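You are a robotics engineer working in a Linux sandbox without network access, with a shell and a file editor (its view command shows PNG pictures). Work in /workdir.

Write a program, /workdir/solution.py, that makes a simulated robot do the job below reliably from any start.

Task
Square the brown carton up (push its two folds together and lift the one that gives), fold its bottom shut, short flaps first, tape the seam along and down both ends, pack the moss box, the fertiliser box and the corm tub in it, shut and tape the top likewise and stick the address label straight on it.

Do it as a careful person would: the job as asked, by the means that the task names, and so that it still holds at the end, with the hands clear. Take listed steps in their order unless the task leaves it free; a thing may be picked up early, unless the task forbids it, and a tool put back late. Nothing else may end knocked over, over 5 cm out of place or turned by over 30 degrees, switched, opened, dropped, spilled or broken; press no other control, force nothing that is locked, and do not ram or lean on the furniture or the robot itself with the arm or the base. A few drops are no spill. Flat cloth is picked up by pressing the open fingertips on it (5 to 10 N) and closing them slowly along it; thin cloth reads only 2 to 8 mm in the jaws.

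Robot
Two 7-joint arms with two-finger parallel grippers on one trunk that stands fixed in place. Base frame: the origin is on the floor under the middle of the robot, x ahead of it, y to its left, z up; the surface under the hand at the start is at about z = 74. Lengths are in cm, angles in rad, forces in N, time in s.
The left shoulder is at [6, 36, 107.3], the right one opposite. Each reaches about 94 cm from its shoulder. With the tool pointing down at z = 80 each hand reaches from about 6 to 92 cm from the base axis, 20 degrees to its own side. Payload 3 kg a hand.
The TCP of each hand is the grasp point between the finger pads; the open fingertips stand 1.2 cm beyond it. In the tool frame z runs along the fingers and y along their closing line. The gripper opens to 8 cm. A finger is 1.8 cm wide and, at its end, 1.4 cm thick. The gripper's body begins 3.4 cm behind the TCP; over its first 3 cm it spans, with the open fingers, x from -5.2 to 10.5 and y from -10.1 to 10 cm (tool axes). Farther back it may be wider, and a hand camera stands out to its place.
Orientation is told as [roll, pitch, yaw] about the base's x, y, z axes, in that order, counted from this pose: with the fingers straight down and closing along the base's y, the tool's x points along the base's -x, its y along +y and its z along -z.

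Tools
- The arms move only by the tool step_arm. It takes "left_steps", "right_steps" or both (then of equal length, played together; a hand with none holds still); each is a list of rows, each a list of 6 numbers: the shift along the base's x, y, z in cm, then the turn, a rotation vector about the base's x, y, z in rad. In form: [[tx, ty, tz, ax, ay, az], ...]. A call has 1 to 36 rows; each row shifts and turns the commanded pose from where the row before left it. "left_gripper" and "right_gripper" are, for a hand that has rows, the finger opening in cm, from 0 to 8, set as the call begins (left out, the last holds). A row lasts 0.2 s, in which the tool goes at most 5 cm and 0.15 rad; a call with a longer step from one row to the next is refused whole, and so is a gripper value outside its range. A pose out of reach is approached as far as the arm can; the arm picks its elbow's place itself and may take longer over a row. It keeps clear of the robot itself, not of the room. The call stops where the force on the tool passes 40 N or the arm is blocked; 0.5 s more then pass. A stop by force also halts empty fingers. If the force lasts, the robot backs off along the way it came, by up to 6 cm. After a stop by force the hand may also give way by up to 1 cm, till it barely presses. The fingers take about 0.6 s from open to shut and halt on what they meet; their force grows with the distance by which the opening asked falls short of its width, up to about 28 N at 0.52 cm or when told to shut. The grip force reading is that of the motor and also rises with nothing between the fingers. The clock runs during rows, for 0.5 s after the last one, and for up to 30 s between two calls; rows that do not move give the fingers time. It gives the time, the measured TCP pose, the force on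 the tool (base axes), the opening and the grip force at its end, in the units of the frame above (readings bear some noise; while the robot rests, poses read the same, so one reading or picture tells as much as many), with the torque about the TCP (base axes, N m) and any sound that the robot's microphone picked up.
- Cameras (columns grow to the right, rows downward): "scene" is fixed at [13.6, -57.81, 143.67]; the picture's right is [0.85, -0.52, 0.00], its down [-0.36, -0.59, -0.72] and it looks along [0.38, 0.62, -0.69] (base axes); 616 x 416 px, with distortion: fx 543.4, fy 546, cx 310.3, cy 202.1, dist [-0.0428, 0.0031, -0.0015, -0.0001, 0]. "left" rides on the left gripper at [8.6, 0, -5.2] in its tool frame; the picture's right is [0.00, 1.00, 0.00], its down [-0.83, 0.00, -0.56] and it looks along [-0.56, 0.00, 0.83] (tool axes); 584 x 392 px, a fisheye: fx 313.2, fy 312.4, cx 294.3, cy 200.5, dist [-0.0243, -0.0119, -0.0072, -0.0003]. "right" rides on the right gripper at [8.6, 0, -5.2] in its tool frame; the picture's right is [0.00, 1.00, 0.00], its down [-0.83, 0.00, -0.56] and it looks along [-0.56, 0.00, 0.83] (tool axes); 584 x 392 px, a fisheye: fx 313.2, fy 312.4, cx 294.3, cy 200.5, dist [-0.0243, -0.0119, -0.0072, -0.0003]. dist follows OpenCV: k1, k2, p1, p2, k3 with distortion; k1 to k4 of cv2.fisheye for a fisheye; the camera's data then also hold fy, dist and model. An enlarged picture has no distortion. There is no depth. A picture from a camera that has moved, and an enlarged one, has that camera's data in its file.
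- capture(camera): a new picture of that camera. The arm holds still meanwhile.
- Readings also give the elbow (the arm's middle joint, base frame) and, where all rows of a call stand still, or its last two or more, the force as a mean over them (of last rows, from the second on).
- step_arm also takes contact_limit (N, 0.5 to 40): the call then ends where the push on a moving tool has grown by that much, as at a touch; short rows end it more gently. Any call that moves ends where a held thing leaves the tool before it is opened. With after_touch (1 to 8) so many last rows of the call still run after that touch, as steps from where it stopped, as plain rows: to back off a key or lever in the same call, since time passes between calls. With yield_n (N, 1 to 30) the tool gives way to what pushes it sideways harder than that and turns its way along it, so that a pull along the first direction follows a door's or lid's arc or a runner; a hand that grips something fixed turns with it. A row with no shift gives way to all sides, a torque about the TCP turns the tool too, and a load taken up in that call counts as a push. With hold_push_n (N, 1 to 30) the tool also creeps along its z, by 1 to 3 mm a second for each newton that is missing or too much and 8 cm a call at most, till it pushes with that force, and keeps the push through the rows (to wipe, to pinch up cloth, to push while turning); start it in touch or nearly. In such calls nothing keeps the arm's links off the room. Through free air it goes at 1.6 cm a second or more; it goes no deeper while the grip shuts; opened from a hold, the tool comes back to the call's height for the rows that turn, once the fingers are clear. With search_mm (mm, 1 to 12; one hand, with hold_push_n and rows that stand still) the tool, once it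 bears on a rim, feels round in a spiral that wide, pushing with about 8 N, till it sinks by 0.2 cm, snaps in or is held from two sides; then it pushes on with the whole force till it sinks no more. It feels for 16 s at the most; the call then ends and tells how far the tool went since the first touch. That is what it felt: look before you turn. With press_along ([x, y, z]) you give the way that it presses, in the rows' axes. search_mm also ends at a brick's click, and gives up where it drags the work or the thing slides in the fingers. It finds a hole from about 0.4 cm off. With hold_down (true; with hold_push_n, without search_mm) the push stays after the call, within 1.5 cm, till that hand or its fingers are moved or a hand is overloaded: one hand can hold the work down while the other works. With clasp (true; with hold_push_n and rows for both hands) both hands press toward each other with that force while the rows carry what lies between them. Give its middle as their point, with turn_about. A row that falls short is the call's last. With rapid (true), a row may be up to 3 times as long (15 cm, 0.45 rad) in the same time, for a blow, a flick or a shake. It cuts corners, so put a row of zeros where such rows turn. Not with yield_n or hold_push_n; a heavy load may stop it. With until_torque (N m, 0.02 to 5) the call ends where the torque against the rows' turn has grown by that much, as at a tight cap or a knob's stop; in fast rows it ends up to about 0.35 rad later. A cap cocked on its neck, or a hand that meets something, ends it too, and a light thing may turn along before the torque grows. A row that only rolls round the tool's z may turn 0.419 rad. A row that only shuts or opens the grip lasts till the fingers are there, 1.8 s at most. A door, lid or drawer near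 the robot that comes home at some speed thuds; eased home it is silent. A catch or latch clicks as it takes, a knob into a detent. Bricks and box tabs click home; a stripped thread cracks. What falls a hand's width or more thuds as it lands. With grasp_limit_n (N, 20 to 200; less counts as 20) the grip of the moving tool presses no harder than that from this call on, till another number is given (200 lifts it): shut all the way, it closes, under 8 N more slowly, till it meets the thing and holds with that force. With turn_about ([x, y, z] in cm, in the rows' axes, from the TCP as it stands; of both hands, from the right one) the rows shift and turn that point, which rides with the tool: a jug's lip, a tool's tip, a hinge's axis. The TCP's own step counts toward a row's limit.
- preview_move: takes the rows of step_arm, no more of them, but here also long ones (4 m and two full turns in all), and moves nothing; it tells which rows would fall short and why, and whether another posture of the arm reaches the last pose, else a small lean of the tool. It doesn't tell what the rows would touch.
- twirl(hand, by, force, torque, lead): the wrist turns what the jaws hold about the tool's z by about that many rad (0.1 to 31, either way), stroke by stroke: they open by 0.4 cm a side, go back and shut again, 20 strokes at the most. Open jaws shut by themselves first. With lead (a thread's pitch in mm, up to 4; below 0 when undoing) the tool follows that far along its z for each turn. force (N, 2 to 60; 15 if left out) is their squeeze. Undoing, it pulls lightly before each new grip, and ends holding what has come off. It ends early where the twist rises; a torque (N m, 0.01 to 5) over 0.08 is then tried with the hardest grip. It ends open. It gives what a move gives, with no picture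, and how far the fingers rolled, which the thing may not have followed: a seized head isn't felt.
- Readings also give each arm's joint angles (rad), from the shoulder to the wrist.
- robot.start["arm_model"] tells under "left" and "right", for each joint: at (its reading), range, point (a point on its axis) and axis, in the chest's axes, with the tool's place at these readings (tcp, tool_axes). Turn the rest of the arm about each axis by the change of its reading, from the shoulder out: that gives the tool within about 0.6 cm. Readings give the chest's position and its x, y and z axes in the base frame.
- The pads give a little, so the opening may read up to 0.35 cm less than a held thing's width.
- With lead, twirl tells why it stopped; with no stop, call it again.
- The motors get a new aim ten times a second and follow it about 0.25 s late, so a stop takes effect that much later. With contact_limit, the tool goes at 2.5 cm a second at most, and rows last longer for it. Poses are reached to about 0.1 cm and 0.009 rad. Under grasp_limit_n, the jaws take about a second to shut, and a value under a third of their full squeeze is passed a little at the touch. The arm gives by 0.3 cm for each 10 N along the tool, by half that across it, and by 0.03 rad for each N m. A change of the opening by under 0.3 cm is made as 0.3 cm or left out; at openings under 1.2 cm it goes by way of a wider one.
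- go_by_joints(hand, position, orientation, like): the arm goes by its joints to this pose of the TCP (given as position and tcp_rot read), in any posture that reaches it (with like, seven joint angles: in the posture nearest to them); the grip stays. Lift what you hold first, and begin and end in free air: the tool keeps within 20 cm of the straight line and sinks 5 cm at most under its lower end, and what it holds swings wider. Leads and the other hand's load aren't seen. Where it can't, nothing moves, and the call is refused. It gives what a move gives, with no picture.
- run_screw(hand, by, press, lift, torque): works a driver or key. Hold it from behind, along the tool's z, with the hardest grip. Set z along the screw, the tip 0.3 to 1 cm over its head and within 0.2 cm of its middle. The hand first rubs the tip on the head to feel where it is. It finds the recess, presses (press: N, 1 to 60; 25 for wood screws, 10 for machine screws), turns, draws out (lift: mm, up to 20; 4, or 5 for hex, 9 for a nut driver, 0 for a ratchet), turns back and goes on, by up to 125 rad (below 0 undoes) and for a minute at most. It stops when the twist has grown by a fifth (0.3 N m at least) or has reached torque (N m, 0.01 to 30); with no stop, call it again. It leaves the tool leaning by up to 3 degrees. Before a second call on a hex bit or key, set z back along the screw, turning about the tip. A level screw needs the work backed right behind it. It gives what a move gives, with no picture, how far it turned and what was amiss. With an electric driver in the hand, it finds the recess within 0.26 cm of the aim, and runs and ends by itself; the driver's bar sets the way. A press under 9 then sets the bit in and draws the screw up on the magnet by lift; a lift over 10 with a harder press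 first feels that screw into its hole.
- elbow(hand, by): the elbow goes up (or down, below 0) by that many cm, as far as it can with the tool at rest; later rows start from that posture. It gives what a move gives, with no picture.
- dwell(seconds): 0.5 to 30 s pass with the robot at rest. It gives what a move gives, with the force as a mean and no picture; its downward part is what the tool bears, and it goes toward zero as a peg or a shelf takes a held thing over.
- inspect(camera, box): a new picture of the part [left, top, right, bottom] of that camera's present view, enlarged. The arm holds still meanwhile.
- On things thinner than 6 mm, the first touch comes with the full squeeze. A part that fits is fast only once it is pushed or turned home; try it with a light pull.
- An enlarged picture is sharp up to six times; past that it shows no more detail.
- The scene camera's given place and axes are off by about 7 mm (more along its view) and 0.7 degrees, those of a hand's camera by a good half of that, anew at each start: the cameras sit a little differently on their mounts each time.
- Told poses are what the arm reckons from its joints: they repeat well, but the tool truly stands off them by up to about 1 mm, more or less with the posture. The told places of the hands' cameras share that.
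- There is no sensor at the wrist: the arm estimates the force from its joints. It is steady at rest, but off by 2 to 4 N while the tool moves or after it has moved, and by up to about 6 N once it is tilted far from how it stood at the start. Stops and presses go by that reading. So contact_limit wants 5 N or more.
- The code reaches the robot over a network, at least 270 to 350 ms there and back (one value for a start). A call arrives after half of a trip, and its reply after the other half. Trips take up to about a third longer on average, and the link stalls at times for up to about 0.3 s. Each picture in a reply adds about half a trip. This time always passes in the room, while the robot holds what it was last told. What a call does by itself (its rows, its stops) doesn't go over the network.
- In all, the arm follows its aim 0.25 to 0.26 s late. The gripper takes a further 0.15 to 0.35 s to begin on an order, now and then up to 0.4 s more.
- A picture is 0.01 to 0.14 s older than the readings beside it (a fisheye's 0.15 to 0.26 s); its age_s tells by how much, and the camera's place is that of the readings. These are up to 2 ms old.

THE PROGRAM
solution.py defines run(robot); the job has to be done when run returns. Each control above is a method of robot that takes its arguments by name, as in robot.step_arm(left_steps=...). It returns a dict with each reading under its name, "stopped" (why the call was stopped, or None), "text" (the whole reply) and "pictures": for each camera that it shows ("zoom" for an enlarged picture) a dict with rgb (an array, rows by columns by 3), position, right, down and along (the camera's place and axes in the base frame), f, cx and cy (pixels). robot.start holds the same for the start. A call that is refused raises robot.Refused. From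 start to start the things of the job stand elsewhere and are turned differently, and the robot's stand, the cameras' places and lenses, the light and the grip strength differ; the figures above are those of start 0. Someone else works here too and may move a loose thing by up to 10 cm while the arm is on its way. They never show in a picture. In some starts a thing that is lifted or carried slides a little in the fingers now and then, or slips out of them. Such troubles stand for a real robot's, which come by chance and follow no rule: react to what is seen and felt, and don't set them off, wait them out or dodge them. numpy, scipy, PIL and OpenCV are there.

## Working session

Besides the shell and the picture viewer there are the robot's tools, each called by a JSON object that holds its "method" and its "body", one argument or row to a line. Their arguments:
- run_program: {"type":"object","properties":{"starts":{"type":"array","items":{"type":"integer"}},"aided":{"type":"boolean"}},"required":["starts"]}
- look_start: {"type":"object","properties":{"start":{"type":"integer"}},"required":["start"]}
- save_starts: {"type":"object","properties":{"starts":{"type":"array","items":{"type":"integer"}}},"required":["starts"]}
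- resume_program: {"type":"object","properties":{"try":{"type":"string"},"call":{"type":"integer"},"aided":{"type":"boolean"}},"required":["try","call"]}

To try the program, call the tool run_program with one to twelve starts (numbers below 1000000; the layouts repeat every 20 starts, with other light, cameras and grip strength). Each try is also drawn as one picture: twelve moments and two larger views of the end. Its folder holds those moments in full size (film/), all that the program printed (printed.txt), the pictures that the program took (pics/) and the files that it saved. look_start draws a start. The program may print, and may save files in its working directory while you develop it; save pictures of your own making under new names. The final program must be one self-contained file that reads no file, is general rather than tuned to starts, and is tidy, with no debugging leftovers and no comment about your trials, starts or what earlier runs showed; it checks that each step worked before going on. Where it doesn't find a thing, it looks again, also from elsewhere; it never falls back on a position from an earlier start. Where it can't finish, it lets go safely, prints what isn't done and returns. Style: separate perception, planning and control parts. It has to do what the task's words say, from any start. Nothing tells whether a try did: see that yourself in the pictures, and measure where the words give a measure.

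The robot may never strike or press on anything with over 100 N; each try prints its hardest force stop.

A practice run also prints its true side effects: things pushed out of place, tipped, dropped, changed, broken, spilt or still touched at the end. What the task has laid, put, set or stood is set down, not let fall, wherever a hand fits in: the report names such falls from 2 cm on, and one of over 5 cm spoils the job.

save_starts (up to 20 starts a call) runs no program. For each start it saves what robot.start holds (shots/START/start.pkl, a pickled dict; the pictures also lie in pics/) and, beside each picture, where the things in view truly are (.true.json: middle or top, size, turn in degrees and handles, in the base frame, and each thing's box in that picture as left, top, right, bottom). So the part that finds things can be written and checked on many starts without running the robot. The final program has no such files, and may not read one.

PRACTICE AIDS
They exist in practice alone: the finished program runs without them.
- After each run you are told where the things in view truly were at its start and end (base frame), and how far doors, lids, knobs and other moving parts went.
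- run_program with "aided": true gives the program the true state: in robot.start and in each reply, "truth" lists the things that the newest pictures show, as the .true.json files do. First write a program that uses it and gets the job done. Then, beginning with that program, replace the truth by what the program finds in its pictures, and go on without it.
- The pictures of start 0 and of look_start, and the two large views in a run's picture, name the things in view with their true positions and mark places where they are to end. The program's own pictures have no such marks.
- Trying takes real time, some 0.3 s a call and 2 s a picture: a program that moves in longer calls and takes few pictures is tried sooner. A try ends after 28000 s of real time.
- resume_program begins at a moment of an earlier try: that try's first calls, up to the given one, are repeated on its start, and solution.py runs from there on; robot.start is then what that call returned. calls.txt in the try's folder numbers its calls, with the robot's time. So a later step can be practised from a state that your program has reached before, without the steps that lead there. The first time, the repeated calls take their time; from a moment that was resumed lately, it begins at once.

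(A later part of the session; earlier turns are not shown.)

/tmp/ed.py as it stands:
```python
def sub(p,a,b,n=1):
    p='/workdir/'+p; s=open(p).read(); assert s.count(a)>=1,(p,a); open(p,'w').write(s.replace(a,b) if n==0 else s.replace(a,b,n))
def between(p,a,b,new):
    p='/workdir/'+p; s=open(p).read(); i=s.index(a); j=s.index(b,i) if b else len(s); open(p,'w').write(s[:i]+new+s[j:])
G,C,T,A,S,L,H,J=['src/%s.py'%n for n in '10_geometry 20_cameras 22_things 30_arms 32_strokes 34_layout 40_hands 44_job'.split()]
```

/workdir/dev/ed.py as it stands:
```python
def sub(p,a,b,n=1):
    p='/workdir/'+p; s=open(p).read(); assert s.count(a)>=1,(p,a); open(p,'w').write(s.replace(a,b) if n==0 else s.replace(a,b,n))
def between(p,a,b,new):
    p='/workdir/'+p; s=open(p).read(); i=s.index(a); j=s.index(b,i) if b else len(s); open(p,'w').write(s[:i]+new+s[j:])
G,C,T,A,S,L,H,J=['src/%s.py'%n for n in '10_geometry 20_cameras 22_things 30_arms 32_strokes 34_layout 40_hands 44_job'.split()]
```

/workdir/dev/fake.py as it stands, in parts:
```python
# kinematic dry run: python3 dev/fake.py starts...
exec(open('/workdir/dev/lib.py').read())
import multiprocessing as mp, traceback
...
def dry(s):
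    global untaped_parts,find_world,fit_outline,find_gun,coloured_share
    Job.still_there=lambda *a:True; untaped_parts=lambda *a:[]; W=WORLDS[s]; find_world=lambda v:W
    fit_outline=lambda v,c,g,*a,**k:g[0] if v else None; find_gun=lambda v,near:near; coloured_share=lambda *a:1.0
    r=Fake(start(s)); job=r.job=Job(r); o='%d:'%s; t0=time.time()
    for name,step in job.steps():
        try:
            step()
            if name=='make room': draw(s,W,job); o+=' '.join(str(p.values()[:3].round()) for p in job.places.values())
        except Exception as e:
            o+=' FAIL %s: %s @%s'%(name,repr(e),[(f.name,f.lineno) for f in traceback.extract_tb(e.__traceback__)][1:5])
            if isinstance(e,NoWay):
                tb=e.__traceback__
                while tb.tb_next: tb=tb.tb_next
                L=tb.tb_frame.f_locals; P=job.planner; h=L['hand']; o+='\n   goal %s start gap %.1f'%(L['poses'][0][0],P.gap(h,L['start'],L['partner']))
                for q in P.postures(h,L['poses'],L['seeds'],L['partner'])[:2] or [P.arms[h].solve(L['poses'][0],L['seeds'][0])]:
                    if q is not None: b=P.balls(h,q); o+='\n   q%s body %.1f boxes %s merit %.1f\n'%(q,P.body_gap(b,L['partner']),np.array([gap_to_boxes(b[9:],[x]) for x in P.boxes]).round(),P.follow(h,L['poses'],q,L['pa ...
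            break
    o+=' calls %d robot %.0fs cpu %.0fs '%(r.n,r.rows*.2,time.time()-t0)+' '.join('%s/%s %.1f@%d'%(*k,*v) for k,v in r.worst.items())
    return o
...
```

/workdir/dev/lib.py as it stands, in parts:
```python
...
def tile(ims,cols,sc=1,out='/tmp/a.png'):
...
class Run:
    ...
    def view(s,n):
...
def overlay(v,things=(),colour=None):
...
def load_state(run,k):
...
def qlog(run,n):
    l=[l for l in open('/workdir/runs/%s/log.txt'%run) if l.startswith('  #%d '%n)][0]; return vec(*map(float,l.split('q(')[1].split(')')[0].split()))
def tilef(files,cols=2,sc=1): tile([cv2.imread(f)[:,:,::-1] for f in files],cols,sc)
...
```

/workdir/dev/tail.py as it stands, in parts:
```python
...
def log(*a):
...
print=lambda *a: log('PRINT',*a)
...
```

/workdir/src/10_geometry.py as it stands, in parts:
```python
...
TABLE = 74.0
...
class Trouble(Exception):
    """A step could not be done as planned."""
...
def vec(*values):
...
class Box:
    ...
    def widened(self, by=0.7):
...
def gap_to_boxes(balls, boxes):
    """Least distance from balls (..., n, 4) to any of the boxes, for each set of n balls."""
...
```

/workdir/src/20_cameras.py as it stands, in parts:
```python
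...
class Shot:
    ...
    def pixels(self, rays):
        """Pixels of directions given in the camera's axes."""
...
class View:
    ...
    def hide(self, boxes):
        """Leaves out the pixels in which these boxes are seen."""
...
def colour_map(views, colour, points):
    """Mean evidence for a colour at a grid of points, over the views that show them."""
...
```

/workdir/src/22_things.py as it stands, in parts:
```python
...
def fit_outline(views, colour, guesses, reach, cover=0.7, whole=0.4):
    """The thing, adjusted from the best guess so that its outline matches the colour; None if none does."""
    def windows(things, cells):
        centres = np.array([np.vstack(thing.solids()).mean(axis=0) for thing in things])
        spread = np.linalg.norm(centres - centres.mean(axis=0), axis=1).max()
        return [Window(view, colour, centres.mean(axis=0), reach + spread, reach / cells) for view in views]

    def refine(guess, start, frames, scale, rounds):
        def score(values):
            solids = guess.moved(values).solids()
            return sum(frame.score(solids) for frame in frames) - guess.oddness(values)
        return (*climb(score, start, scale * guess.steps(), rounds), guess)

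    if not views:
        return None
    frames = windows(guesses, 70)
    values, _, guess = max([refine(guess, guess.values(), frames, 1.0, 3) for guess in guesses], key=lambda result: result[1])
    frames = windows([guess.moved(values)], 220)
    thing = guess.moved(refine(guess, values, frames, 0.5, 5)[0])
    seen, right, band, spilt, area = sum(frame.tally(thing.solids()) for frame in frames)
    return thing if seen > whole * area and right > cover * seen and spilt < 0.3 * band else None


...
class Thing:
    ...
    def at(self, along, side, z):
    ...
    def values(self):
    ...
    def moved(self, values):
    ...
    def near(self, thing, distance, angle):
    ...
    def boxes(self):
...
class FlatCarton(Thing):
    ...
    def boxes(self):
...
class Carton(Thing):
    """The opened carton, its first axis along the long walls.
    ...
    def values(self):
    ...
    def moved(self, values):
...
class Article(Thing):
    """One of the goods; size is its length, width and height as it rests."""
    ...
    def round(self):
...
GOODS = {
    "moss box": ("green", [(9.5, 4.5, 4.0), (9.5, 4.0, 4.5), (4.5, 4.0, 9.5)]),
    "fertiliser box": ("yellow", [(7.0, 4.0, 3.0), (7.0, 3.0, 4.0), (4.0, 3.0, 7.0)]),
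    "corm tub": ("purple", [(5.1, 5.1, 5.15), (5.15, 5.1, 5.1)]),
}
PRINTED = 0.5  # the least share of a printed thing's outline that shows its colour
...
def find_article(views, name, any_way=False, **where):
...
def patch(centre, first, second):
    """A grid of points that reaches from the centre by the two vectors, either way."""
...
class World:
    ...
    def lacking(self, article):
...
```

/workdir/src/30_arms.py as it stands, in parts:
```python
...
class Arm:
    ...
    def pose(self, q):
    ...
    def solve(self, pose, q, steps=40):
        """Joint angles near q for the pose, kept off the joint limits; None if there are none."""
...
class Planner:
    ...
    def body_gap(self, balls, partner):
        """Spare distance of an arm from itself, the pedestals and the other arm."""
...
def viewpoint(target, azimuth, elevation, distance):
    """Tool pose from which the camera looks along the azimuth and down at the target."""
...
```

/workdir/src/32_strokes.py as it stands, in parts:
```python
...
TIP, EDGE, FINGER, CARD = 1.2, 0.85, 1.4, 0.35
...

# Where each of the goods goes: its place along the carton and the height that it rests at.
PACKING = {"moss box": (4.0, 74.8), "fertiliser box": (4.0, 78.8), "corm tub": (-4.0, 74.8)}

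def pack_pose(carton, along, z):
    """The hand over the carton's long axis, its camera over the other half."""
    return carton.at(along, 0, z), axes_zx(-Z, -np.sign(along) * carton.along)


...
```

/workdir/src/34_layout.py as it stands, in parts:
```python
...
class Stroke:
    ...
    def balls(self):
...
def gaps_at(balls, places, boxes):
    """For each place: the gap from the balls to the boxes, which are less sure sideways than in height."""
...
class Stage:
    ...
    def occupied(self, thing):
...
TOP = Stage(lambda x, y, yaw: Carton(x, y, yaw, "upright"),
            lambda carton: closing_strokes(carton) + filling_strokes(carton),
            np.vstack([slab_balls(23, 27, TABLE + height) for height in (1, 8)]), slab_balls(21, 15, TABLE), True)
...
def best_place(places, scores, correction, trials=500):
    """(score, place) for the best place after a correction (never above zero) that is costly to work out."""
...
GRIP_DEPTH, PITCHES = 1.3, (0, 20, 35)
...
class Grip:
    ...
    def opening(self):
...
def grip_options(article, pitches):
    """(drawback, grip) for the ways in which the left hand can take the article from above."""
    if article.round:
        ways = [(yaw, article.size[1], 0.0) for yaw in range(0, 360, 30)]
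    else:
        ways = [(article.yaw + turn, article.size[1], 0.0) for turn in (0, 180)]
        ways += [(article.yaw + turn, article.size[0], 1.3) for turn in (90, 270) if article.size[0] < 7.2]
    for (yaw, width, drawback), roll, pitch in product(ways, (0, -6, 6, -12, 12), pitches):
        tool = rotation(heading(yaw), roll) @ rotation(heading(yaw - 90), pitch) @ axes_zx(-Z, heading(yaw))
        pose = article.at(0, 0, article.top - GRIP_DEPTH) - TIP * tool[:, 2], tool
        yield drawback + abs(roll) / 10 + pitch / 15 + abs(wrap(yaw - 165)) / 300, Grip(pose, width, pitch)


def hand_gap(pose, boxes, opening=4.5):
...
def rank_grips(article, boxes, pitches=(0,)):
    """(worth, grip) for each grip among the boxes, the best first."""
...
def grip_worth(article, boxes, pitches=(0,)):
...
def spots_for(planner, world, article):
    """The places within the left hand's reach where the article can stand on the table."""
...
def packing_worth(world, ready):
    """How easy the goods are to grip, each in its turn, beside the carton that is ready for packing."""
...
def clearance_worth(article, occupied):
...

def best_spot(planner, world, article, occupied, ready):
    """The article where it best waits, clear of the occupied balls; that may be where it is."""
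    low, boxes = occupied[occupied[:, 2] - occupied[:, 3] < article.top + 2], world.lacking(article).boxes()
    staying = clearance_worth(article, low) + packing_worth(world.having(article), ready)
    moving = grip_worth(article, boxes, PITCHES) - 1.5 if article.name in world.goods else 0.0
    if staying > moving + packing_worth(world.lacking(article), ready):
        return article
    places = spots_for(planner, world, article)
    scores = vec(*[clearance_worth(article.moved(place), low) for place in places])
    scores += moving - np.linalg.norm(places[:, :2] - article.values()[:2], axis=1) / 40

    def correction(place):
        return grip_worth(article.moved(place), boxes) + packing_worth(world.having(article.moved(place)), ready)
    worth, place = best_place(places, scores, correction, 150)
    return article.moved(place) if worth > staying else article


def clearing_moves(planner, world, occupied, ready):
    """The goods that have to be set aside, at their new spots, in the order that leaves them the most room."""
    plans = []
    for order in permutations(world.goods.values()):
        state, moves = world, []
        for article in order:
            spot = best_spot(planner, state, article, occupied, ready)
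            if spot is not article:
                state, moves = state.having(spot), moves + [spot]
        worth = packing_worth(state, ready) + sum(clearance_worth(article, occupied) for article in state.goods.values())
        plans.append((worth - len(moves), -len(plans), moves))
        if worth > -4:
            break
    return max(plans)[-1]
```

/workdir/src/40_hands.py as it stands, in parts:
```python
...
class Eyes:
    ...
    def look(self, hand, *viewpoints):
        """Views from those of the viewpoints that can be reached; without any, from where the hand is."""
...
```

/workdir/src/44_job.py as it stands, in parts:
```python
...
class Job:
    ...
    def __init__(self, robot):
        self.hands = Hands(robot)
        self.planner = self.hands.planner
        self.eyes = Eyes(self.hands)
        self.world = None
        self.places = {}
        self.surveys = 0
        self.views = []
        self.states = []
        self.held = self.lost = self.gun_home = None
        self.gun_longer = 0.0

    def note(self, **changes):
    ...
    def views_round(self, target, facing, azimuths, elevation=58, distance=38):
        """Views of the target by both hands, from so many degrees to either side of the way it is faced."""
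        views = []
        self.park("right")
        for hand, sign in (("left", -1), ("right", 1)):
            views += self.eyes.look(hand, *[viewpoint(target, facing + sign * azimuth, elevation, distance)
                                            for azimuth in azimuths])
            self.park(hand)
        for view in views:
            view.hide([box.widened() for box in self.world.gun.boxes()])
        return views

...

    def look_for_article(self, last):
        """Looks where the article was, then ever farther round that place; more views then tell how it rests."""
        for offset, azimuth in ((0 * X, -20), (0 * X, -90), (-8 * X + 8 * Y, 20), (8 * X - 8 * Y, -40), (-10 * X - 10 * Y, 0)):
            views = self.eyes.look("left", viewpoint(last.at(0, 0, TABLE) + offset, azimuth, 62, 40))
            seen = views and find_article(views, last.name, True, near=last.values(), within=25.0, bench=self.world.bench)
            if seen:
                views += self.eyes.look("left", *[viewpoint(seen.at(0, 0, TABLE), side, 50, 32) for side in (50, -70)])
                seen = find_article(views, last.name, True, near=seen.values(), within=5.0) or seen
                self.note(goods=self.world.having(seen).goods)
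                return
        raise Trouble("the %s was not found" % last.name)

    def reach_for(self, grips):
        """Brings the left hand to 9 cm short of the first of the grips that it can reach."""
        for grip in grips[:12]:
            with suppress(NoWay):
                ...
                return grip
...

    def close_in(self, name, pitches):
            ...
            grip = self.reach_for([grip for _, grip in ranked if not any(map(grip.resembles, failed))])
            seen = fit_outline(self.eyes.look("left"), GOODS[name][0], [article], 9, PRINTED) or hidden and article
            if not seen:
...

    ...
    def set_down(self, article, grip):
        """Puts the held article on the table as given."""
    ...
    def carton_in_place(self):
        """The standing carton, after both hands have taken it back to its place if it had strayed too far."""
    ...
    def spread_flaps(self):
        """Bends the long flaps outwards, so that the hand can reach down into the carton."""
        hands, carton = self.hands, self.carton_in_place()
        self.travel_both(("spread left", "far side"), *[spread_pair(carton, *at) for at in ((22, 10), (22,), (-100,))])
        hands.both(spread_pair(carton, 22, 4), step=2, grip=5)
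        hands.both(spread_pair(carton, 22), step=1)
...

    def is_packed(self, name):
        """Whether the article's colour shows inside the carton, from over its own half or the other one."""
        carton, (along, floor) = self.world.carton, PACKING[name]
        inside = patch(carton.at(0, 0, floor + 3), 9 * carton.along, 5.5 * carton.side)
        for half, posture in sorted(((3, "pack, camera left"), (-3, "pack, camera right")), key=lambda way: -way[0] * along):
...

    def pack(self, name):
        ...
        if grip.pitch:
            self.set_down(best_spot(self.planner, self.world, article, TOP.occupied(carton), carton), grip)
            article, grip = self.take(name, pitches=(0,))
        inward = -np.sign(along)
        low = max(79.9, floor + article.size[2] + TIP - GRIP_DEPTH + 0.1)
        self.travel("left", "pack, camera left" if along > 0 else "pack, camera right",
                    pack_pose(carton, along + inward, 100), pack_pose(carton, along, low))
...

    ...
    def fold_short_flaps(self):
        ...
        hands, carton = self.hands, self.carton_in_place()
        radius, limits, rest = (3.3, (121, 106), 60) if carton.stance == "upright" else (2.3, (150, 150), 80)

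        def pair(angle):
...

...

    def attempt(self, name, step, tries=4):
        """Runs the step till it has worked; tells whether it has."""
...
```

```bash
cd /workdir; grep -E "^  #(7[6-9]|8[0-1]|11[0-5]|15[2-7]) go" runs/093_start174/log.txt | sed 's/ F([^)]*)//' | cut -c1-110; grep -E "^  #(38[0-2]) go" runs/093_start175/log.txt | sed 's/ F([^)]*)//' | cut -c1-110;  grep -E "^  #(33[0-2]|36[0-5]|41[45]) go" runs/093_start172/log.txt | sed 's/ F([^)]*)//' | cut -c1-110; cat > /tmp/t1.py <<'E'
exec(open('/workdir/dev/lib.py').read())
def rep(run,k,hand,q,pose=None,n=3):
    job,P=load_state(run,k); w=job['world']; arm=P.arms[hand]; P.opening[hand]=6
    if pose is not None: q=arm.solve((vec(*pose),arm.pose(q)[1]),q)
    b=P.balls(hand,q); out=[]
    for box in w.boxes():
        g=[float(gap_to_boxes(x[None],[box])) for x in b]; i=int(np.argmin(g)); out.append((round(g[i],1),i,box.centre.round(0).tolist(),box.half.round(0).tolist()))
    print(run,'cam',arm.pose(q)[1][:,0].round(2),'body %.1f'%P.body_gap(b,None),sorted(out)[:n]); return w
import re
def lastq(run,n,h):
    return [qlog(run,int(l.split()[0][1:])) for l in open('/workdir/runs/%s/log.txt'%run) if re.match(r'  #\d+ go_b \S+ %s\('%h,l) and int(l.split()[0][1:])<n][-1]
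w=rep('093_start172',11,'left',lastq('093_start172',334,'L'),(73,-1.1,78.3)); print(w.feeder)
rep('093_start172',11,'left',lastq('093_start172',367,'L'),(72.9,1.9,77.1))
rep('093_start173',10,'left',lastq('093_start173',395,'L'),(71,-4.4,79.2))
w=rep('093_start174',2,'left',lastq('093_start174',85,'L'),(31.6,-0.2,75.3)); print([(g.name,g.values()) for g in w.goods.values()])
E
python3 /tmp/t1.py; grep -h -o "carton leaflet middle[^;]*" runs/093_start17[23]/*.txt | head -2; grep -n "def find_bench" -A45 src/22_things.py
```

```text
  #77 go_b park:36 R(43.7 -29.2 105.2) o4.99 q(0.9 -0.5 -0.8 2.5 0.1 1.2 -0.3)
  #78 go_b park:36 R(51.9 -41.5 101.3) o4.99 q(1.2 -0.2 -1.3 2.3 0.1 1.2 -0.4)
  #79 go_b park:36 R(56.4 -57.3 107.8) o4.99 q(1.4 0.0 -1.8 2.1 0.0 1.1 -0.4)
  #80 go_b travel:28 L(31.5 0.3 84.2) o4.99 q(0.8 0.1 0.1 2.6 0.0 0.3 -0.4)
  #81 go_b travel:28 R(40.6 -35.4 84.2) o4.99 q(1.7 0.6 -1.5 2.8 1.2 0.7 0.5)
  #111 go_b park:36 R(43.8 -29.2 105.2) o3.00 q(0.9 -0.5 -0.8 2.5 0.1 1.2 -0.3)
  #112 go_b park:36 R(52.0 -41.5 101.3) o3.00 q(1.2 -0.2 -1.3 2.3 0.1 1.2 -0.4)
  #113 go_b park:36 R(56.5 -57.3 107.8) o3.00 q(1.3 0.0 -1.7 2.0 0.0 1.1 -0.4)
  #114 go_b travel:28 L(31.5 0.3 84.2) o2.98 q(0.8 0.1 0.1 2.6 0.0 0.3 -0.4)
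  #115 go_b travel:28 R(40.6 -35.4 84.1) o3.00 q(1.7 0.6 -1.5 2.8 1.2 0.7 0.5)
  #153 go_b park:36 R(43.6 -29.8 105.1) o3.00 q(0.9 -0.5 -0.8 2.5 0.1 1.2 -0.3)
  #154 go_b park:36 R(51.8 -41.8 101.2) o3.00 q(1.1 -0.2 -1.3 2.3 0.1 1.2 -0.4)
  #155 go_b park:36 R(56.5 -57.3 107.8) o3.00 q(1.5 0.0 -1.9 2.0 0.0 1.1 -0.4)
  #156 go_b travel:28 L(31.4 -0.4 84.1) o2.98 q(0.8 0.2 0.1 2.6 0.0 0.3 -0.4)
  #157 go_b travel:28 R(40.9 -36.1 84.1) o3.00 q(1.7 0.5 -1.5 2.8 1.1 0.7 0.5)
  #380 go_b travel:28 L(33.2 -13.7 88.4) o3.89 q(1.0 0.4 0.3 2.3 -1.9 1.1 -0.5)
  #381 go_b travel:28 R(52.2 -17.6 96.6) o4.00 q(0.4 0.1 -0.0 2.2 0.1 1.1 -2.7)
  #330 go_b travel:28 L(69.6 -2.6 92.7) o5.67 q(0.8 0.8 -0.3 1.3 0.2 1.1 0.6)
  #331 go_b travel:28 L(73.0 -1.2 85.9) o5.67 q(1.0 1.2 -0.9 1.1 0.9 1.2 1.7)
  #360 go_b travel:28 L(73.0 3.2 91.2) o5.21 q(0.6 0.7 -0.2 1.4 0.6 0.9 1.6)
  #361 go_b travel:28 L(78.7 16.4 92.4) o5.21 q(0.6 0.9 -0.6 1.3 0.5 1.1 1.7)
  #362 go_b travel:28 L(73.0 -0.2 85.9) o5.21 q(1.0 1.1 -0.9 1.1 0.9 1.2 1.7)
  #364 go_b travel:28 L(73.0 2.0 85.9) o5.21 q(1.0 1.1 -0.8 1.2 0.8 1.2 1.7)
  #415 go_b travel:28 L(73.0 3.2 85.3) o3.92 q(0.5 0.8 -0.1 1.4 0.5 0.8 1.6)
093_start172 cam [-0.03 -1.    0.01] body 10.1 [(0.9, 48, [73.0, -1.0, 76.0], [4.0, 2.0, 2.0]), (1.2, 39, [62.0, -15.0, 85.0], [10.0, 3.0, 2.0]), (2.8, 32, [53.0, -13.0, 79.0], [10.0, 7.0, 5.0])]
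Feeder(x=np.float64(70.625), y=np.float64(11.75), yaw=np.float64(1.6875))
093_start172 cam [-0.04 -1.    0.01] body 10.2 [(0.4, 45, [71.0, 12.0, 78.0], [6.0, 6.0, 4.0]), (0.5, 46, [73.0, -1.0, 76.0], [4.0, 2.0, 2.0]), (2.6, 45, [67.0, 12.0, 78.0], [4.0, 3.0, 4.0])]
093_start173 cam [0.04 1.   0.02] body 8.7 [(1.9, 43, [68.0, 7.0, 78.0], [4.0, 3.0, 4.0]), (1.9, 43, [72.0, 8.0, 78.0], [6.0, 6.0, 4.0]), (2.0, 33, [62.0, -19.0, 85.0], [10.0, 3.0, 2.0])]
093_start174 cam [-0.26  0.96 -0.13] body 9.5 [(1.6, 32, [37.0, 8.0, 77.0], [3.0, 3.0, 3.0]), (2.6, 32, [44.0, 6.0, 76.0], [4.0, 2.0, 2.0]), (6.7, 32, [52.0, -2.0, 78.0], [4.0, 3.0, 4.0])]
[('fertiliser box', array([43.76,  6.47, 70.62])), ('moss box', array([66.  ,  8.25,  0.  ])), ('corm tub', array([37.  ,  8.25,  0.  ]))]
410:def find_bench(views, gun, feeder):
411-    """Maps the bare table, the foot of the leaflet behind the work place and the things right of the gun."""
412-    xs, ys = np.arange(15.0, 100, 0.5), np.arange(-85.0, 50, 0.5)
413-    grid = level_grid(xs, ys, TABLE)
414-    votes = sum((view.sample(view.evidence("table"), grid) > 0).astype(int) for view in views)
415-    bare = (votes >= 2) | (colour_map(views, "table", grid) > -0.2) & (votes > 0)
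416-    bare = cv2.morphologyEx(bare.astype(np.uint8), cv2.MORPH_OPEN, np.ones((5, 5), np.uint8))
417-    _, labels, stats, _ = cv2.connectedComponentsWithStats(bare)
418-    large = np.flatnonzero(stats[1:, cv2.CC_STAT_AREA] > 0.05 * stats[1:, cv2.CC_STAT_AREA].max()) + 1
419-    outline = cv2.convexHull(grid[np.isin(labels, large)][:, :2].astype(np.float32))[:, 0].astype(float)
420-
421-    paper = cv2.blur(colour_map(views, "paper", grid), (3, 3)) > 0
422-    paper[xs < gun.x + 8] = False
423-    columns = np.flatnonzero((ys > gun.y + 15) & (ys < feeder.y - 12) & paper.any(axis=0))
424-    if len(columns) < 20:
425-        return None
426-    foot_x, foot_y = xs[paper[:, columns].argmax(axis=0)] - 0.5, ys[columns]
427-    foot = max((Thing(x, foot_y.mean(), yaw) for yaw in np.arange(-20.0, 21) for x in np.unique(foot_x)),
428-               key=lambda line: (np.abs((np.c_[foot_x - line.x, foot_y - line.y] @ line.along[:2])) < 0.7).sum())
429-    lean = yawed(foot.yaw) @ rotation(Y, 36)
430-    leaflet = Box(foot.at(0, 0, TABLE) + lean @ vec(15, 0, 16.5), lean, vec(15, 90, 16.5))
431-
432-    gun_side = min(box.corners()[:, 1].min() for box in gun.boxes())
433-    strip = (np.abs(grid[..., 0] - gun.x + 6) < 12) & (grid[..., 1] < min(gun_side - 1, gun.y - 11))
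434-    taken = np.sort(grid[strip & (votes == 0) & (Bench(outline, []).inside(grid) > 2)][:, 1])
435-    edge = max(taken[-10] if len(taken) > 10 else -99, gun.y - 15)
436-    return Bench(outline, [leaflet, upright_box(gun.x, edge - 30, 0, 120, 60, 19)])
437-
438-
439-@dataclass
440-class World:
441-    """What is known to be on the bench; what is held or packed is left out."""
442-    bench: Bench
443-    gun: Gun
444-    feeder: Feeder
445-    carton: Thing
446-    goods: dict
447-
448-    def fixed_boxes(self):
449-        return self.bench.surroundings + self.feeder.boxes()
450-
451-    def boxes(self):
452-        things = [self.gun, self.carton, *self.goods.values()]
453-        return self.fixed_boxes() + [box for thing in things if thing for box in thing.boxes()]
454-
455-    def having(self, article):
```

```bash
cd /workdir; grep -B1 "FIT Article fert (73.1 -2.2" runs/093_start172/log.txt | head -2;  grep -B1 -E "FIT Article moss (None|.63|.66)" runs/093_start173/log.txt | grep capt | awk '{print $1}' | tr '\n' ' '; sed -n 44,56p dev/lib.py; grep -n "class View" -A62 src/20_cameras.py; grep -n "def boxes" -A14 src/22_things.py | sed -n '/flap/,+3p' | head -30
```

```text
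  #371 capt close_in:109 
  FIT Article fert (73.1 -2.2 91.6) v1 ERR -3.96 0.06 -0.4 | z75.5 tilt0
#402 #404 #413 #417 #422 #424 #426 #431 #433 def overlay(v,things=(),colour=None):
    im=v.shot.picture['rgb'].copy()
    if colour: im=np.dstack([((v.evidence(colour)+1)*127).astype(np.uint8)]*3)
    im[v.free==0]//=2
    for th,c in zip(things,((255,0,0),(0,255,0),(0,0,255))):
        for S in th.solids():
            S2=np.vstack([S]+[(S+x)/2 for x in S]); cv2.polylines(im,[cv2.convexHull(v.shot.pixels((S2-v.place)@v.axes).astype(np.int32))],True,c)
    return im
def true_carton(T,guess):
    g=lambda n:T.get('brown carton '+n); C=lambda x:vec(*x['centre']); e=None
    for n,s in (('front top flap',1),('front bottom flap',-1),('back top flap',-1),('back bottom flap',1)):
        if g(n): e=s*unit(g(n)['axis']); break
    if e is None or not(g('left wall') and g('right wall')): return None
142:class View:
143-    """A shot with its camera truly placed and its colours taken relative to the table."""
144-
145-    def __init__(self, shot, mount, table):
146-        self.shot = shot
147-        self.place, self.axes = shot.camera(mount)
148-        self.tints = tints(shot.picture["rgb"]) - table.astype(np.float32)
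149-        self.free = shot.unhidden().astype(np.float32)
150-        plain = (np.abs(self.tints[..., :2] - [0.02, 0]) < [0.08, 0.05]).all(axis=2) & (self.free > 0)
151-        if plain.mean() > 0.03:
152-            self.tints[..., 2] -= np.median(self.tints[..., 2][plain])
153-
154-    def sample(self, image, points):
155-        """The image's values where a grid of points appears; 0 outside the picture."""
156-        pixels = self.shot.pixels((points - self.place) @ self.axes).astype(np.float32)
157-        return cv2.remap(image, pixels[..., 0], pixels[..., 1], cv2.INTER_LINEAR)
158-
159-    def evidence(self, colour):
160-        tests = COLOURS[colour](*np.moveaxis(self.tints, -1, 0))
161-        return np.clip(np.minimum.reduce(tests), -1, 1).astype(np.float32) * self.free
162-
163-    def hide(self, boxes):
164-        """Leaves out the pixels in which these boxes are seen."""
165-        for box in boxes:
166-            corners = box.corners()
167-            rays = (np.vstack([corners, *[(corners + corner) / 2 for corner in corners]]) - self.place) @ self.axes
168-            if rays[:, 2].min() > 0:
169-                cv2.fillConvexPoly(self.free, cv2.convexHull(self.shot.pixels(rays).astype(np.int32)), 0)
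170-
171-
172-def colour_map(views, colour, points):
173-    """Mean evidence for a colour at a grid of points, over the views that show them."""
174-    total = sum(view.sample(view.evidence(colour), points) for view in views)
175-    return total / (sum(view.sample(view.free, points) for view in views) + 0.2)
176-
177-
178-def level_grid(xs, ys, z):
179-    return np.stack(np.broadcast_arrays(xs[:, None], ys[None, :], z), -1)
180-
181-
164-    It lies on a long wall, stands on its flaps or stands on its shut end. For each end (the upper
165-    or near one first) it has the angles of the left, right, near and far flap: 0 is open, 90 shut.
166-    """
167-    stance: str = "lying"
```

```bash
cd /workdir; cat > /tmp/t1.py <<'E'
exec(open('/workdir/dev/lib.py').read())
a=Run('093_start172'); b=Run('093_start173')
F=Article(73.1,-2.2,91.6,'fertiliser box',(7,4,3)); M=Article(65.4,-9,96,'moss box',(9.5,4.5,4))
ims=[overlay(a.view(371),[F])]+[overlay(b.view(n),[M]) for n in (404,413,417,422,424)]
tile(ims,3,0.72)
E
python3 /tmp/t1.py; sed -n 160,218p src/22_things.py
```

```text
@dataclass
class Carton(Thing):
    """The opened carton, its first axis along the long walls.

    It lies on a long wall, stands on its flaps or stands on its shut end. For each end (the upper
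    or near one first) it has the angles of the left, right, near and far flap: 0 is open, 90 shut.
    """
    stance: str = "lying"
    flaps: tuple = (OPEN, OPEN)
    skew: float = 0.0
    LONG, SHORT, HIGH, FLAP = 10.35, 6.85, 4.55, 6.5
    MIDDLE = {"lying": 80.85, "on flaps": 85.1, "upright": 78.7}

    @property
    def middle(self):
        return self.at(0, 0, self.MIDDLE[self.stance])

    def with_flaps(self, *angles):
        """The same with the first end's flaps at these angles."""
        return replace(self, flaps=(angles, self.flaps[1]))

    def values(self):
        return vec(self.x, self.y, self.yaw, self.skew, *self.flaps[0])

    def steps(self):
        return vec(1.0, 1.0, 5.0, 4.0 * (self.stance != "upright"), *[12.0 * (a < 85) for a in self.flaps[0]])

    def moved(self, values):
        return replace(super().moved(values), skew=values[3]).with_flaps(*values[4:])

    def oddness(self, values):
        return 0.015 * float(((values[4:] - self.flaps[0]) ** 2).sum())

    def _panels(self):
        """The body's corners, then each open flap's, as (along, across, towards the first end)."""
        panels = [CORNERS * [self.LONG, self.SHORT, self.HIGH]]
        for end, angles in zip((1, -1), self.flaps):
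            for (axis, sign), angle in zip(((0, -1), (0, 1), (1, -1), (1, 1)), angles):
                if angle < 85:
                    out, width = (self.LONG, self.SHORT - 0.5) if axis == 0 else (self.SHORT, self.LONG - 0.3)
                    hinge = self.HIGH - 0.35 * (axis == 0)
                    panel = np.array([[sign * (out - r * sin(angle)), w, end * (hinge + r * cos(angle))]
                                      for r in (0, self.FLAP) for w in (-width, width)])
                    panels.append(panel[:, [axis, 1 - axis, 2]])
        return panels

    def solids(self):
        second, third = (Z, -self.side) if self.stance == "lying" else (self.side, Z)
        axes = np.array([self.along, cos(self.skew) * second + sin(self.skew) * self.along, third])
        return [self.middle + panel @ axes for panel in self._panels()]

    def boxes(self):
        frame, boxes = yawed(self.yaw), []
        for corners in self.solids():
            local = corners @ frame
            low, high = local.min(axis=0), local.max(axis=0)
            boxes.append(Box(frame @ (low + high) / 2, frame, (high - low) / 2))
        return boxes
```

View /tmp/a.png

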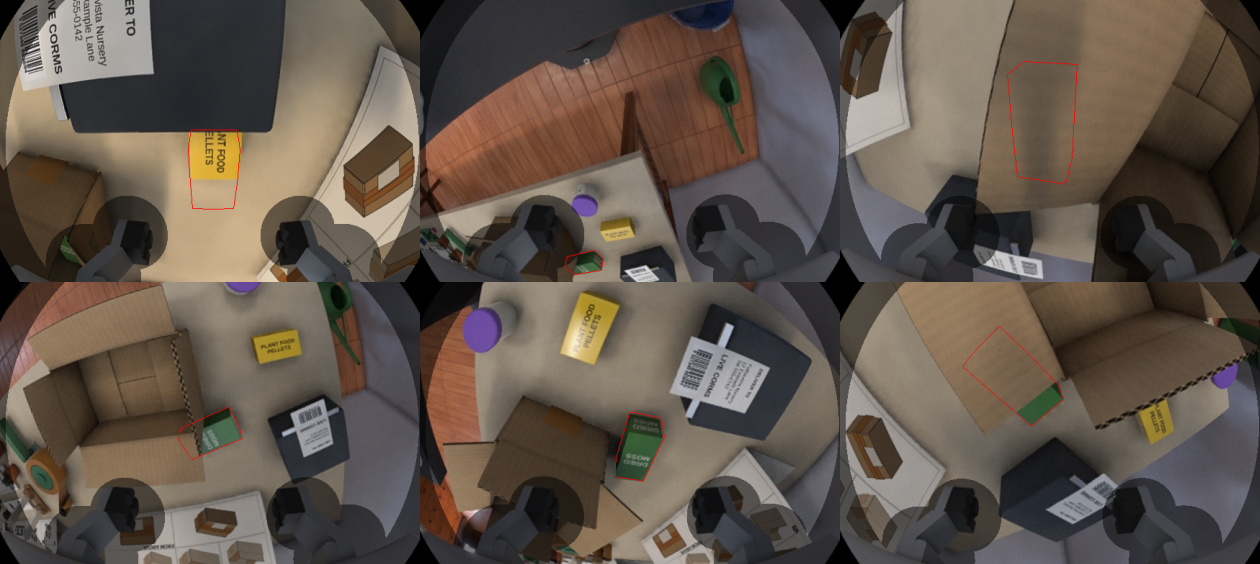

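```bash
cd /workdir; python3 - <<'E'
exec(open('/workdir/dev/ed.py').read())
between(C,"    def hide(self, boxes):","def colour_map(",'''    def hide(self, solids):
        """Leaves out the pixels in which these solids, each given by its corners, are seen."""
        for corners in solids:
            points = np.vstack([corners + part * (corner - corners) for corner in corners for part in (0, 0.25, 0.5)])
            rays = (points - self.place) @ self.axes
            rays = rays[rays[:, 2] > 0.2 * np.linalg.norm(rays, axis=1)]
            if len(rays) > 2:
                cv2.fillConvexPoly(self.free, cv2.convexHull(self.shot.pixels(rays).astype(np.int32)), 0)


''')
sub(J,"view.hide([box.widened() for box in self.world.gun.boxes()])","view.hide([box.widened().corners() for box in self.world.gun.boxes()])")
sub(T,"    return thing if seen > whole * area and right > cover * seen and spilt < 0.3 * band else None",
"""    matches = seen > whole * area and right > cover * seen and spilt < 0.3 * band
    return thing if matches and thing.near(guess, reach, 360) else None""")
sub(T,'''    def having(self, article):''','''    def screens(self, height):
        """The parts of the carton and the feeder that may hide, from above, what is no higher than this."""
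        solids = self.carton.solids() + [box.corners() for box in self.feeder.boxes()]
        return [np.maximum(corners, (-np.inf, -np.inf, height)) for corners in solids if corners[:, 2].max() > height]

    def having(self, article):''')
between(J,"    def look_for_article(self, last):","    def reach_for(",'''    def views_of(self, article, *viewpoints):
        views = self.eyes.look("left", *viewpoints)
        for view in views:
            view.hide(self.world.screens(article.top))
        return views

    def look_for_article(self, last):
        """Looks where the article was, then ever farther round that place; more views then tell how it rests."""
        for offset, azimuth in ((0 * X, -20), (0 * X, -90), (-8 * X + 8 * Y, 20), (8 * X - 8 * Y, -40), (-10 * X - 10 * Y, 0)):
            views = self.views_of(last, viewpoint(last.at(0, 0, TABLE) + offset, azimuth, 62, 40))
            seen = views and find_article(views, last.name, True, near=last.values(), within=25.0, bench=self.world.bench)
            if seen:
                views += self.views_of(last, *[viewpoint(seen.at(0, 0, TABLE), side, 55, 32) for side in (50, -80)])
                seen = find_article(views, last.name, True, near=seen.values(), within=5.0) or seen
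                self.note(goods=self.world.having(seen).goods)
                return
        raise Trouble("the %s was not found" % last.name)

''')
sub(J,'fit_outline(self.eyes.look("left"), GOODS[name][0], [article], 9, PRINTED)','fit_outline(self.views_of(article), GOODS[name][0], [article], 9, PRINTED)')
sub(J,"def attempt(self, name, step, tries=4)","def attempt(self, name, step, tries=6)")
# spots
between(L,"def best_spot(","def clearing_moves(",'''def best_spot(planner, world, article, occupied, ready):
    """The article where it best waits, clear of the occupied balls; that may be where it is."""
    low, boxes = occupied[occupied[:, 2] - occupied[:, 3] < article.top + 2], world.lacking(article).boxes()
    staying = clearance_worth(article, low) + packing_worth(world, ready)
    taking, grip = rank_grips(article, boxes, PITCHES)[0]
    if staying > taking - 1.5 + packing_worth(world.lacking(article), ready):
        return article
    places = spots_for(planner, world, article)
    scores = vec(*[clearance_worth(article.moved(place), low) for place in places])
    scores += taking - 1.5 - np.linalg.norm(places[:, :2] - article.values()[:2], axis=1) / 40

    def correction(place):
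        spot = article.moved(place)
        return grip_worth(spot, boxes, (grip.pitch,)) + packing_worth(world.having(spot), ready)
    worth, place = best_place(places, scores, correction, 150)
    return article.moved(place) if worth > staying else article


def open_spot(planner, world, article, pitch):
    """The held article where a leaning hand can put it down and an upright one take it again."""
    places, boxes = spots_for(planner, world, article), world.boxes()
    room = gaps_at(np.array([[0, 0, article.top + 2, 0]]), places, boxes)
    scores = np.minimum(room, 10) / 3 - np.linalg.norm(places[:, :2] - article.values()[:2], axis=1) / 40

    def correction(place):
        return sum(grip_worth(article.moved(place), boxes, (lean,)) for lean in (pitch, 0))
    return article.moved(best_place(places, scores, correction, 150)[1])


''')
sub(L,"yield drawback + abs(roll) / 10 + pitch / 15 +","yield drawback + abs(roll) / 10 + math.sqrt(pitch) / 1.5 +")
sub(J,"self.set_down(best_spot(self.planner, self.world, article, TOP.occupied(carton), carton), grip)","self.set_down(open_spot(self.planner, self.world, article, grip.pitch), grip)")
# pile heights
between(S,"# Where each of the goods goes","def pack_pose(",'''# Where along the carton each of the goods goes; those at the same place are piled up.
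PACKING = {"moss box": 4.0, "fertiliser box": 4.0, "corm tub": -4.0}


def pile_top(heights, along):
    """The height to which goods of these heights fill the carton at that place."""
    return TABLE + 0.8 + sum(height for name, height in heights.items() if PACKING[name] == along)


def short_flap_limits(heights):
    """The angles at which the left and the right short flap press lightly on the goods."""
    depths = [Carton.MIDDLE["upright"] + 4.05 - pile_top(heights, along) for along in sorted(set(PACKING.values()))]
    return [96.5 + math.degrees(math.asin(min(depth / Carton.FLAP, 1.0))) for depth in depths]


''')
sub(J,'''        carton, (along, floor) = self.world.carton, PACKING[name]
        inside = patch(carton.at(0, 0, floor + 3),''','''        carton, along = self.world.carton, PACKING[name]
        inside = patch(carton.at(0, 0, pile_top(self.heights, along) - 1),''')
sub(J,'''        hands, carton = self.hands, self.carton_in_place()
        along, floor = PACKING[name]
''','''        hands, carton, along = self.hands, self.carton_in_place(), PACKING[name]
''')
sub(J,'''        inward = -np.sign(along)
        low = max(79.9, floor + article.size[2] + TIP - GRIP_DEPTH + 0.1)
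''','''        self.heights[name] = article.size[2]
        inward, low = -np.sign(along), max(79.9, pile_top(self.heights, along) + TIP - GRIP_DEPTH + 0.1)
''')
sub(J,'''        radius, limits, rest = (3.3, (121, 106), 60) if carton.stance == "upright" else (2.3, (150, 150), 80)
''','''        packed = carton.stance == "upright"
        radius, limits, rest = (3.3, short_flap_limits(self.heights), 60) if packed else (2.3, (150, 150), 80)
''')
sub(J,"        self.places = {}\n","        self.places, self.heights = {}, {}\n")
E
grep -n "PACKING" src/*.py; grep -n "def gaps_at" -A8 src/*.py; cat /tmp/t2.py; sed -n 1,6p dev/lib.py
```

```text
src/32_strokes.py:222:PACKING = {"moss box": 4.0, "fertiliser box": 4.0, "corm tub": -4.0}
src/32_strokes.py:227:    return TABLE + 0.8 + sum(height for name, height in heights.items() if PACKING[name] == along)
src/32_strokes.py:232:    depths = [Carton.MIDDLE["upright"] + 4.05 - pile_top(heights, along) for along in sorted(set(PACKING.values()))]
src/44_job.py:334:        carton, along = self.world.carton, PACKING[name]
src/44_job.py:345:        hands, carton, along = self.hands, self.carton_in_place(), PACKING[name]
src/34_layout.py:101:def gaps_at(balls, places, boxes):
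src/34_layout.py-102-    """For each place: the gap from the balls to the boxes, which are less sure sideways than in height."""
src/34_layout.py-103-    boxes = [box.widened() for box in boxes]
src/34_layout.py-104-    top = max(box.corners()[:, 2].max() for box in boxes)
src/34_layout.py-105-    balls = balls[balls[:, 2] - balls[:, 3] < top + 4]
src/34_layout.py-106-    if len(balls) == 0:
src/34_layout.py-107-        return np.full(len(places), 99.0)
src/34_layout.py-108-    return np.concatenate([gap_to_boxes(at_places(balls, part), boxes)
src/34_layout.py-109-                           for part in np.array_split(places, len(places) // 100 + 1)])
exec(open('/workdir/dev/lib.py').read())
import multiprocessing as mp
def one(s):
    w,pl,track=pickle.load(open('/tmp/pl%d.pkl'%s,'rb')); P=Planner(start(s%20)); t0=time.time()
    occ=np.vstack([*at_places(DRAG_BALLS, track)] + [stage.occupied(place) for stage, place in zip((BOTTOM,TURNING,TOP,SQUARING),pl)])
    ready=replace(pl[2],flaps=(SPREAD,SHUT)); o=''; w2=w
    for sp in clearing_moves(P,w,occ,ready):
        a=w2.goods[sp.name]; o+=' %s(%.1f)'%(sp.name[:4],grip_worth(a,w2.lacking(a).boxes(),PITCHES)); w2=replace(w2,goods={**w2.goods,sp.name:sp})
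    g=[float(gap_to_boxes(occ,[a.boxes()[0].widened()])) for a in w2.goods.values()]
    l=[packing_worth(w2,ready)]
    # waiting pose
    P.boxes=w.fixed_boxes(); P.load['right']=GUN_BALLS; gaps=[]
    tr,m=P.follow('right',[gun_waiting(w.gun)],vec(*POSTURE['overhead']))
    for c in (pl[0],pl[2]):
        tl,_=P.follow('left',[seam_holder(c,9),seam_holder(c,0)],vec(*POSTURE['hold shut']))
        gaps+=[gap_between(P.balls('left',q),P.balls('right',tr[0])) for q in tl]
    bad=min(g)<0.4 or min(l)<-3.5 or min(gaps)<3 or m<1
    return len(o.split()),time.time()-t0,'%d%s gaps %s later %s wait %.1f %.1f %.0fs'%(s,o,np.round(g,1),np.round(l,1),min(gaps),m,time.time()-t0) if bad else None
with mp.Pool(2) as p: R=p.map(one,range(int(sys.argv[1]),int(sys.argv[2])),1)
for r in R:
    if r[2]: print(r[2])
print(np.bincount([r[0] for r in R]),max(r[1] for r in R))
import pickle,sys,time,glob,os,json
for f in sorted(glob.glob('/workdir/src/*.py')): exec(compile(open(f).read(),f,'exec'))
np.set_printoptions(precision=2,suppress=True,linewidth=200)
def survey(s):
    shots,T=pickle.load(open(f'/workdir/runs/059_start{s}/survey.pkl','rb')); return [Shot(**x) for x in shots],T
SS=[0,1,2,8,13,14,17,19]
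```

```bash
cd /workdir; python3 - <<'E'
exec(open('/workdir/dev/ed.py').read())
sub(J,"patch(carton.at(0, 0, pile_top(self.heights, along) - 1),","patch(carton.at(0, 0, max(pile_top(self.heights, along) - 1, 78)),")
E
python3 /tmp/t2.py 0 20; cat > /tmp/t1.py <<'E'
exec(open('/workdir/dev/lib.py').read())
print(short_flap_limits({'moss box':4,'fertiliser box':3,'corm tub':5.15}),short_flap_limits({'moss box':4.5,'fertiliser box':4,'corm tub':5.15}))
a=Run('093_start172'); b=Run('093_start173')
ja,P=load_state('093_start172',11); jb,P=load_state('093_start173',10); wa,wb=ja['world'],jb['world']
F=Article(72.9,1.8,91.6,'fertiliser box',(7,4,3)); M=Article(65.4,-9,96,'moss box',(9.5,4.5,4))
def V(r,w,n,A):
    v=r.view(n); v.hide(w.screens(A.top)); return v
def s(x): return x and (x.values().round(1).tolist(),x.size)
v=V(a,wa,371,F); print(s(fit_outline([v],'yellow',[F],9,PRINTED))); ims=[overlay(v,[F])]
for n in (399,413,424): print(n,s(fit_outline([V(b,wb,n,M)],'green',[M if n>400 else replace(M,x=71,y=-4.4)],9,PRINTED)))
for n in (404,417,426): print(n,s(find_article([V(b,wb,n,M)],'moss box',True,near=M.values(),within=25.0,bench=wb.bench)))
for ns in ((417,420,422),(426,429,431)):
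    try: print(ns,s(find_article([V(b,wb,n,M) for n in ns],'moss box',True,near=M.values(),within=5.0)))
    except KeyError as e: print('no',e,[n for n in b.shots if 415<n<435])
ims+=[overlay(V(b,wb,n,M),[M]) for n in (417,424)]
tile(ims,3,0.7)
for w,A in ((wa,replace(F,x=66.6,y=-2.9)),(wb,M),(wb,wb.goods['moss box'])):
    t=time.time(); w2=w.lacking(A); sp=open_spot(P,w2,A,35); print(s(sp),[round(hand_gap(rank_grips(sp,w2.boxes(),(p,))[0][1].pose,w2.boxes(),6.9),1) for p in (35,0)],time.time()-t, rank_grips(A,w2.boxes(),PITCHES)[0][1].pitch)
E
python3 /tmp/t1.py
```

```text
3 corm(-0.1) gaps [0.7 2.5 0.3] later [-0.4] wait 5.0 7.5 1s
7 corm(-0.1) gaps [3.1 1.  3.3] later [-5.2] wait 6.0 7.0 11s
9 fert(-1.5) corm(-0.1) gaps [0.7 3.4 0.3] later [-3.7] wait 4.9 8.2 28s
[5 8 6 1] 28.328986167907715
[122.01638736623914, 104.90410157084034] [122.01638736623914, 91.64609164713389]
([73.0, 1.8, 91.6], (7, 4, 3))
399 None
413 None
424 None
404 ([65.3, -9.4, 94.1], (9.5, 4.5, 4.0))
417 ([65.1, -9.2, 95.6], (9.5, 4.0, 4.5))
426 ([65.1, -9.4, 95.3], (9.5, 4.0, 4.5))
no 420 [417, 419, 422, 424, 426, 428, 431, 433]
no 429 [417, 419, 422, 424, 426, 428, 431, 433]
([54.0, 7.8, 120.0], (7, 4, 3)) [1.1, 1.6] 2.1048765182495117 20
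([60.0, -1.1, 90.0], (9.5, 4.5, 4)) [0.3, 1.0] 1.2652928829193115 35
([56.0, 12.9, 0.0], (9.5, 4.5, 4.0)) [0.3, 0.4] 1.303483247756958 0
```

View /tmp/a.png

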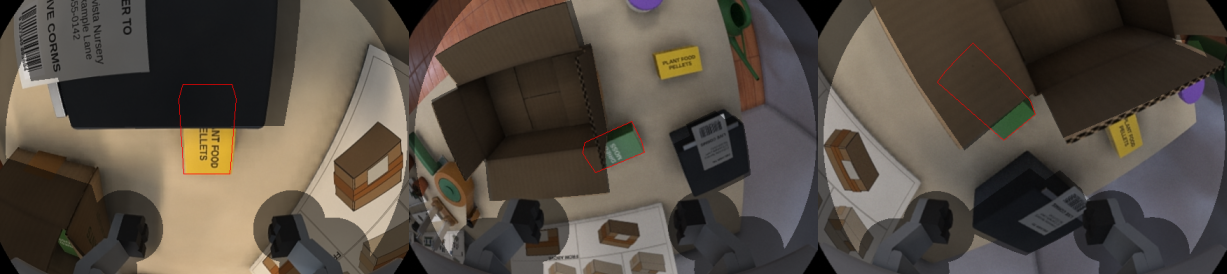

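```bash
cd /workdir; ./build 13 093_start173 10
```

```text
smoke ok
call 327
```

{"method": "resume_program", "body": {
  "try": "093_start173",
  "call": 327,
  "aided": true
}}

```text
start 173: the program ran to its end; ended at 949 s after 76 calls; force stops 0; side effects: none; picture: runs/094_start173/film.png
truly, at the start (base frame, cm): brown carton middle [63.2, -15.1, 74.2], turned -114.0 degrees; moss box middle [45.6, 11.8, 76.0], turned 103.0 degrees; brown carton inside top [59.6, -13.5, 80.8], turned -114.0 degrees; fertiliser box middle [54.6, 5.8, 75.5], turned 86.0 degrees; corm tub middle [46.7, -4.7, 76.6], turned -19.0 degrees; address label middle [67.5, 7.2, 81.5], turned -84.0 degrees; brown carton back wall middle [57.8, -26.9, 75.0], turned to 178.0 degrees (shut 90.0, open 0.0); brown carton back bottom flap middle [50.6, -23.7, 75.0], turned to 0.0 degrees (shut 90.0, open 0.0); brown carton right wall middle [56.3, -30.1, 74.4], turned to 2.0 degrees (shut 90.0, open 0.0); brown carton right bottom flap middle [49.5, -27.0, 74.4], turned to -0.0 degrees (shut 90.0, open 0.0); brown carton back top flap middle [65.0, -30.2, 75.0], turned to 0.0 degrees (shut 90.0, open 0.0); brown carton right top flap middle [63.2, -33.2, 74.4], turned to -0.0 degrees (shut 90.0, open 0.0); label feeder middle [71.5, 7.6, 77.7], turned -84.0 degrees; green tape gun middle [58.1, -51.9, 76.9], turned 14.0 degrees; brown carton front bottom flap middle [56.0, -11.8, 74.2], turned to 0.0 degrees (shut 90.0, open 0.0); brown carton left wall middle [64.6, -11.9, 74.8], turned to 2.0 degrees (shut 90.0, open 0.0)
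truly, at the end (base frame, cm): brown carton middle [58.9, -18.7, 78.7], turned -104.0 degrees; moss box middle [52.3, -21.8, 76.7], turned -14.0 degrees; brown carton inside top [52.5, -17.1, 74.8], turned -104.0 degrees; fertiliser box middle [51.4, -21.3, 80.2], turned 77.0 degrees; corm tub middle [53.6, -14.4, 77.2], turned 88.0 degrees; address label middle [67.5, 7.2, 81.5], turned -84.0 degrees; square post middle [66.7, -69.5, 83.2], turned -90.0 degrees; green tape gun middle [58.2, -51.9, 76.9], turned 14.0 degrees; square post middle [73.3, -69.5, 83.2], turned -90.0 degrees; seedling pot middle [58.0, -69.5, 78.0], turned -170.0 degrees; seedling pot middle [49.5, -69.5, 78.0], turned 170.0 degrees; post holder middle [70.0, -69.5, 75.4], turned -90.0 degrees; light module middle [44.6, -75.2, 74.9], turned 90.0 degrees; brown carton right top flap middle [50.5, -24.5, 84.7], turned to 58.2 degrees (shut 90.0, open 0.0); brown carton back top flap middle [43.2, -15.3, 85.1], turned to -56.5 degrees (shut 90.0, open 0.0); brown carton left top flap middle [54.2, -10.5, 84.2], turned to 67.8 degrees (shut 90.0, open 0.0)
truly, parts that move: brown carton back wall turns from 90 (shut) to 0 (open) degrees: 178 at the start, 45.1 to 178 on the way, 92.3 at the end; brown carton back bottom flap turns from 90 (shut) to 0 (open) degrees: 0 at the start, -0.5 to 90.4 on the way, 90 at the end; brown carton right wall turns from 90 (shut) to 0 (open) degrees: 2 at the start, 2 to 134.9 on the way, 87.7 at the end; brown carton right bottom flap turns from 90 (shut) to 0 (open) degrees: -0 at the start, -0 to 134.2 on the way, 89.7 at the end; brown carton back top flap turns from 90 (shut) to 0 (open) degrees: 0 at the start, -97.8 to 2.9 on the way, -56.5 at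 the end; brown carton right top flap turns from 90 (shut) to 0 (open) degrees: -0 at the start, -0 to 99.1 on the way, 58.2 at the end; brown carton front bottom flap turns from 90 (shut) to 0 (open) degrees: 0 at the start, 0 to 90.4 on the way, 90.1 at the end; brown carton left wall turns from 90 (shut) to 0 (open) degrees: 2 at the start, 2 to 134.9 on the way, 87.7 at the end
```

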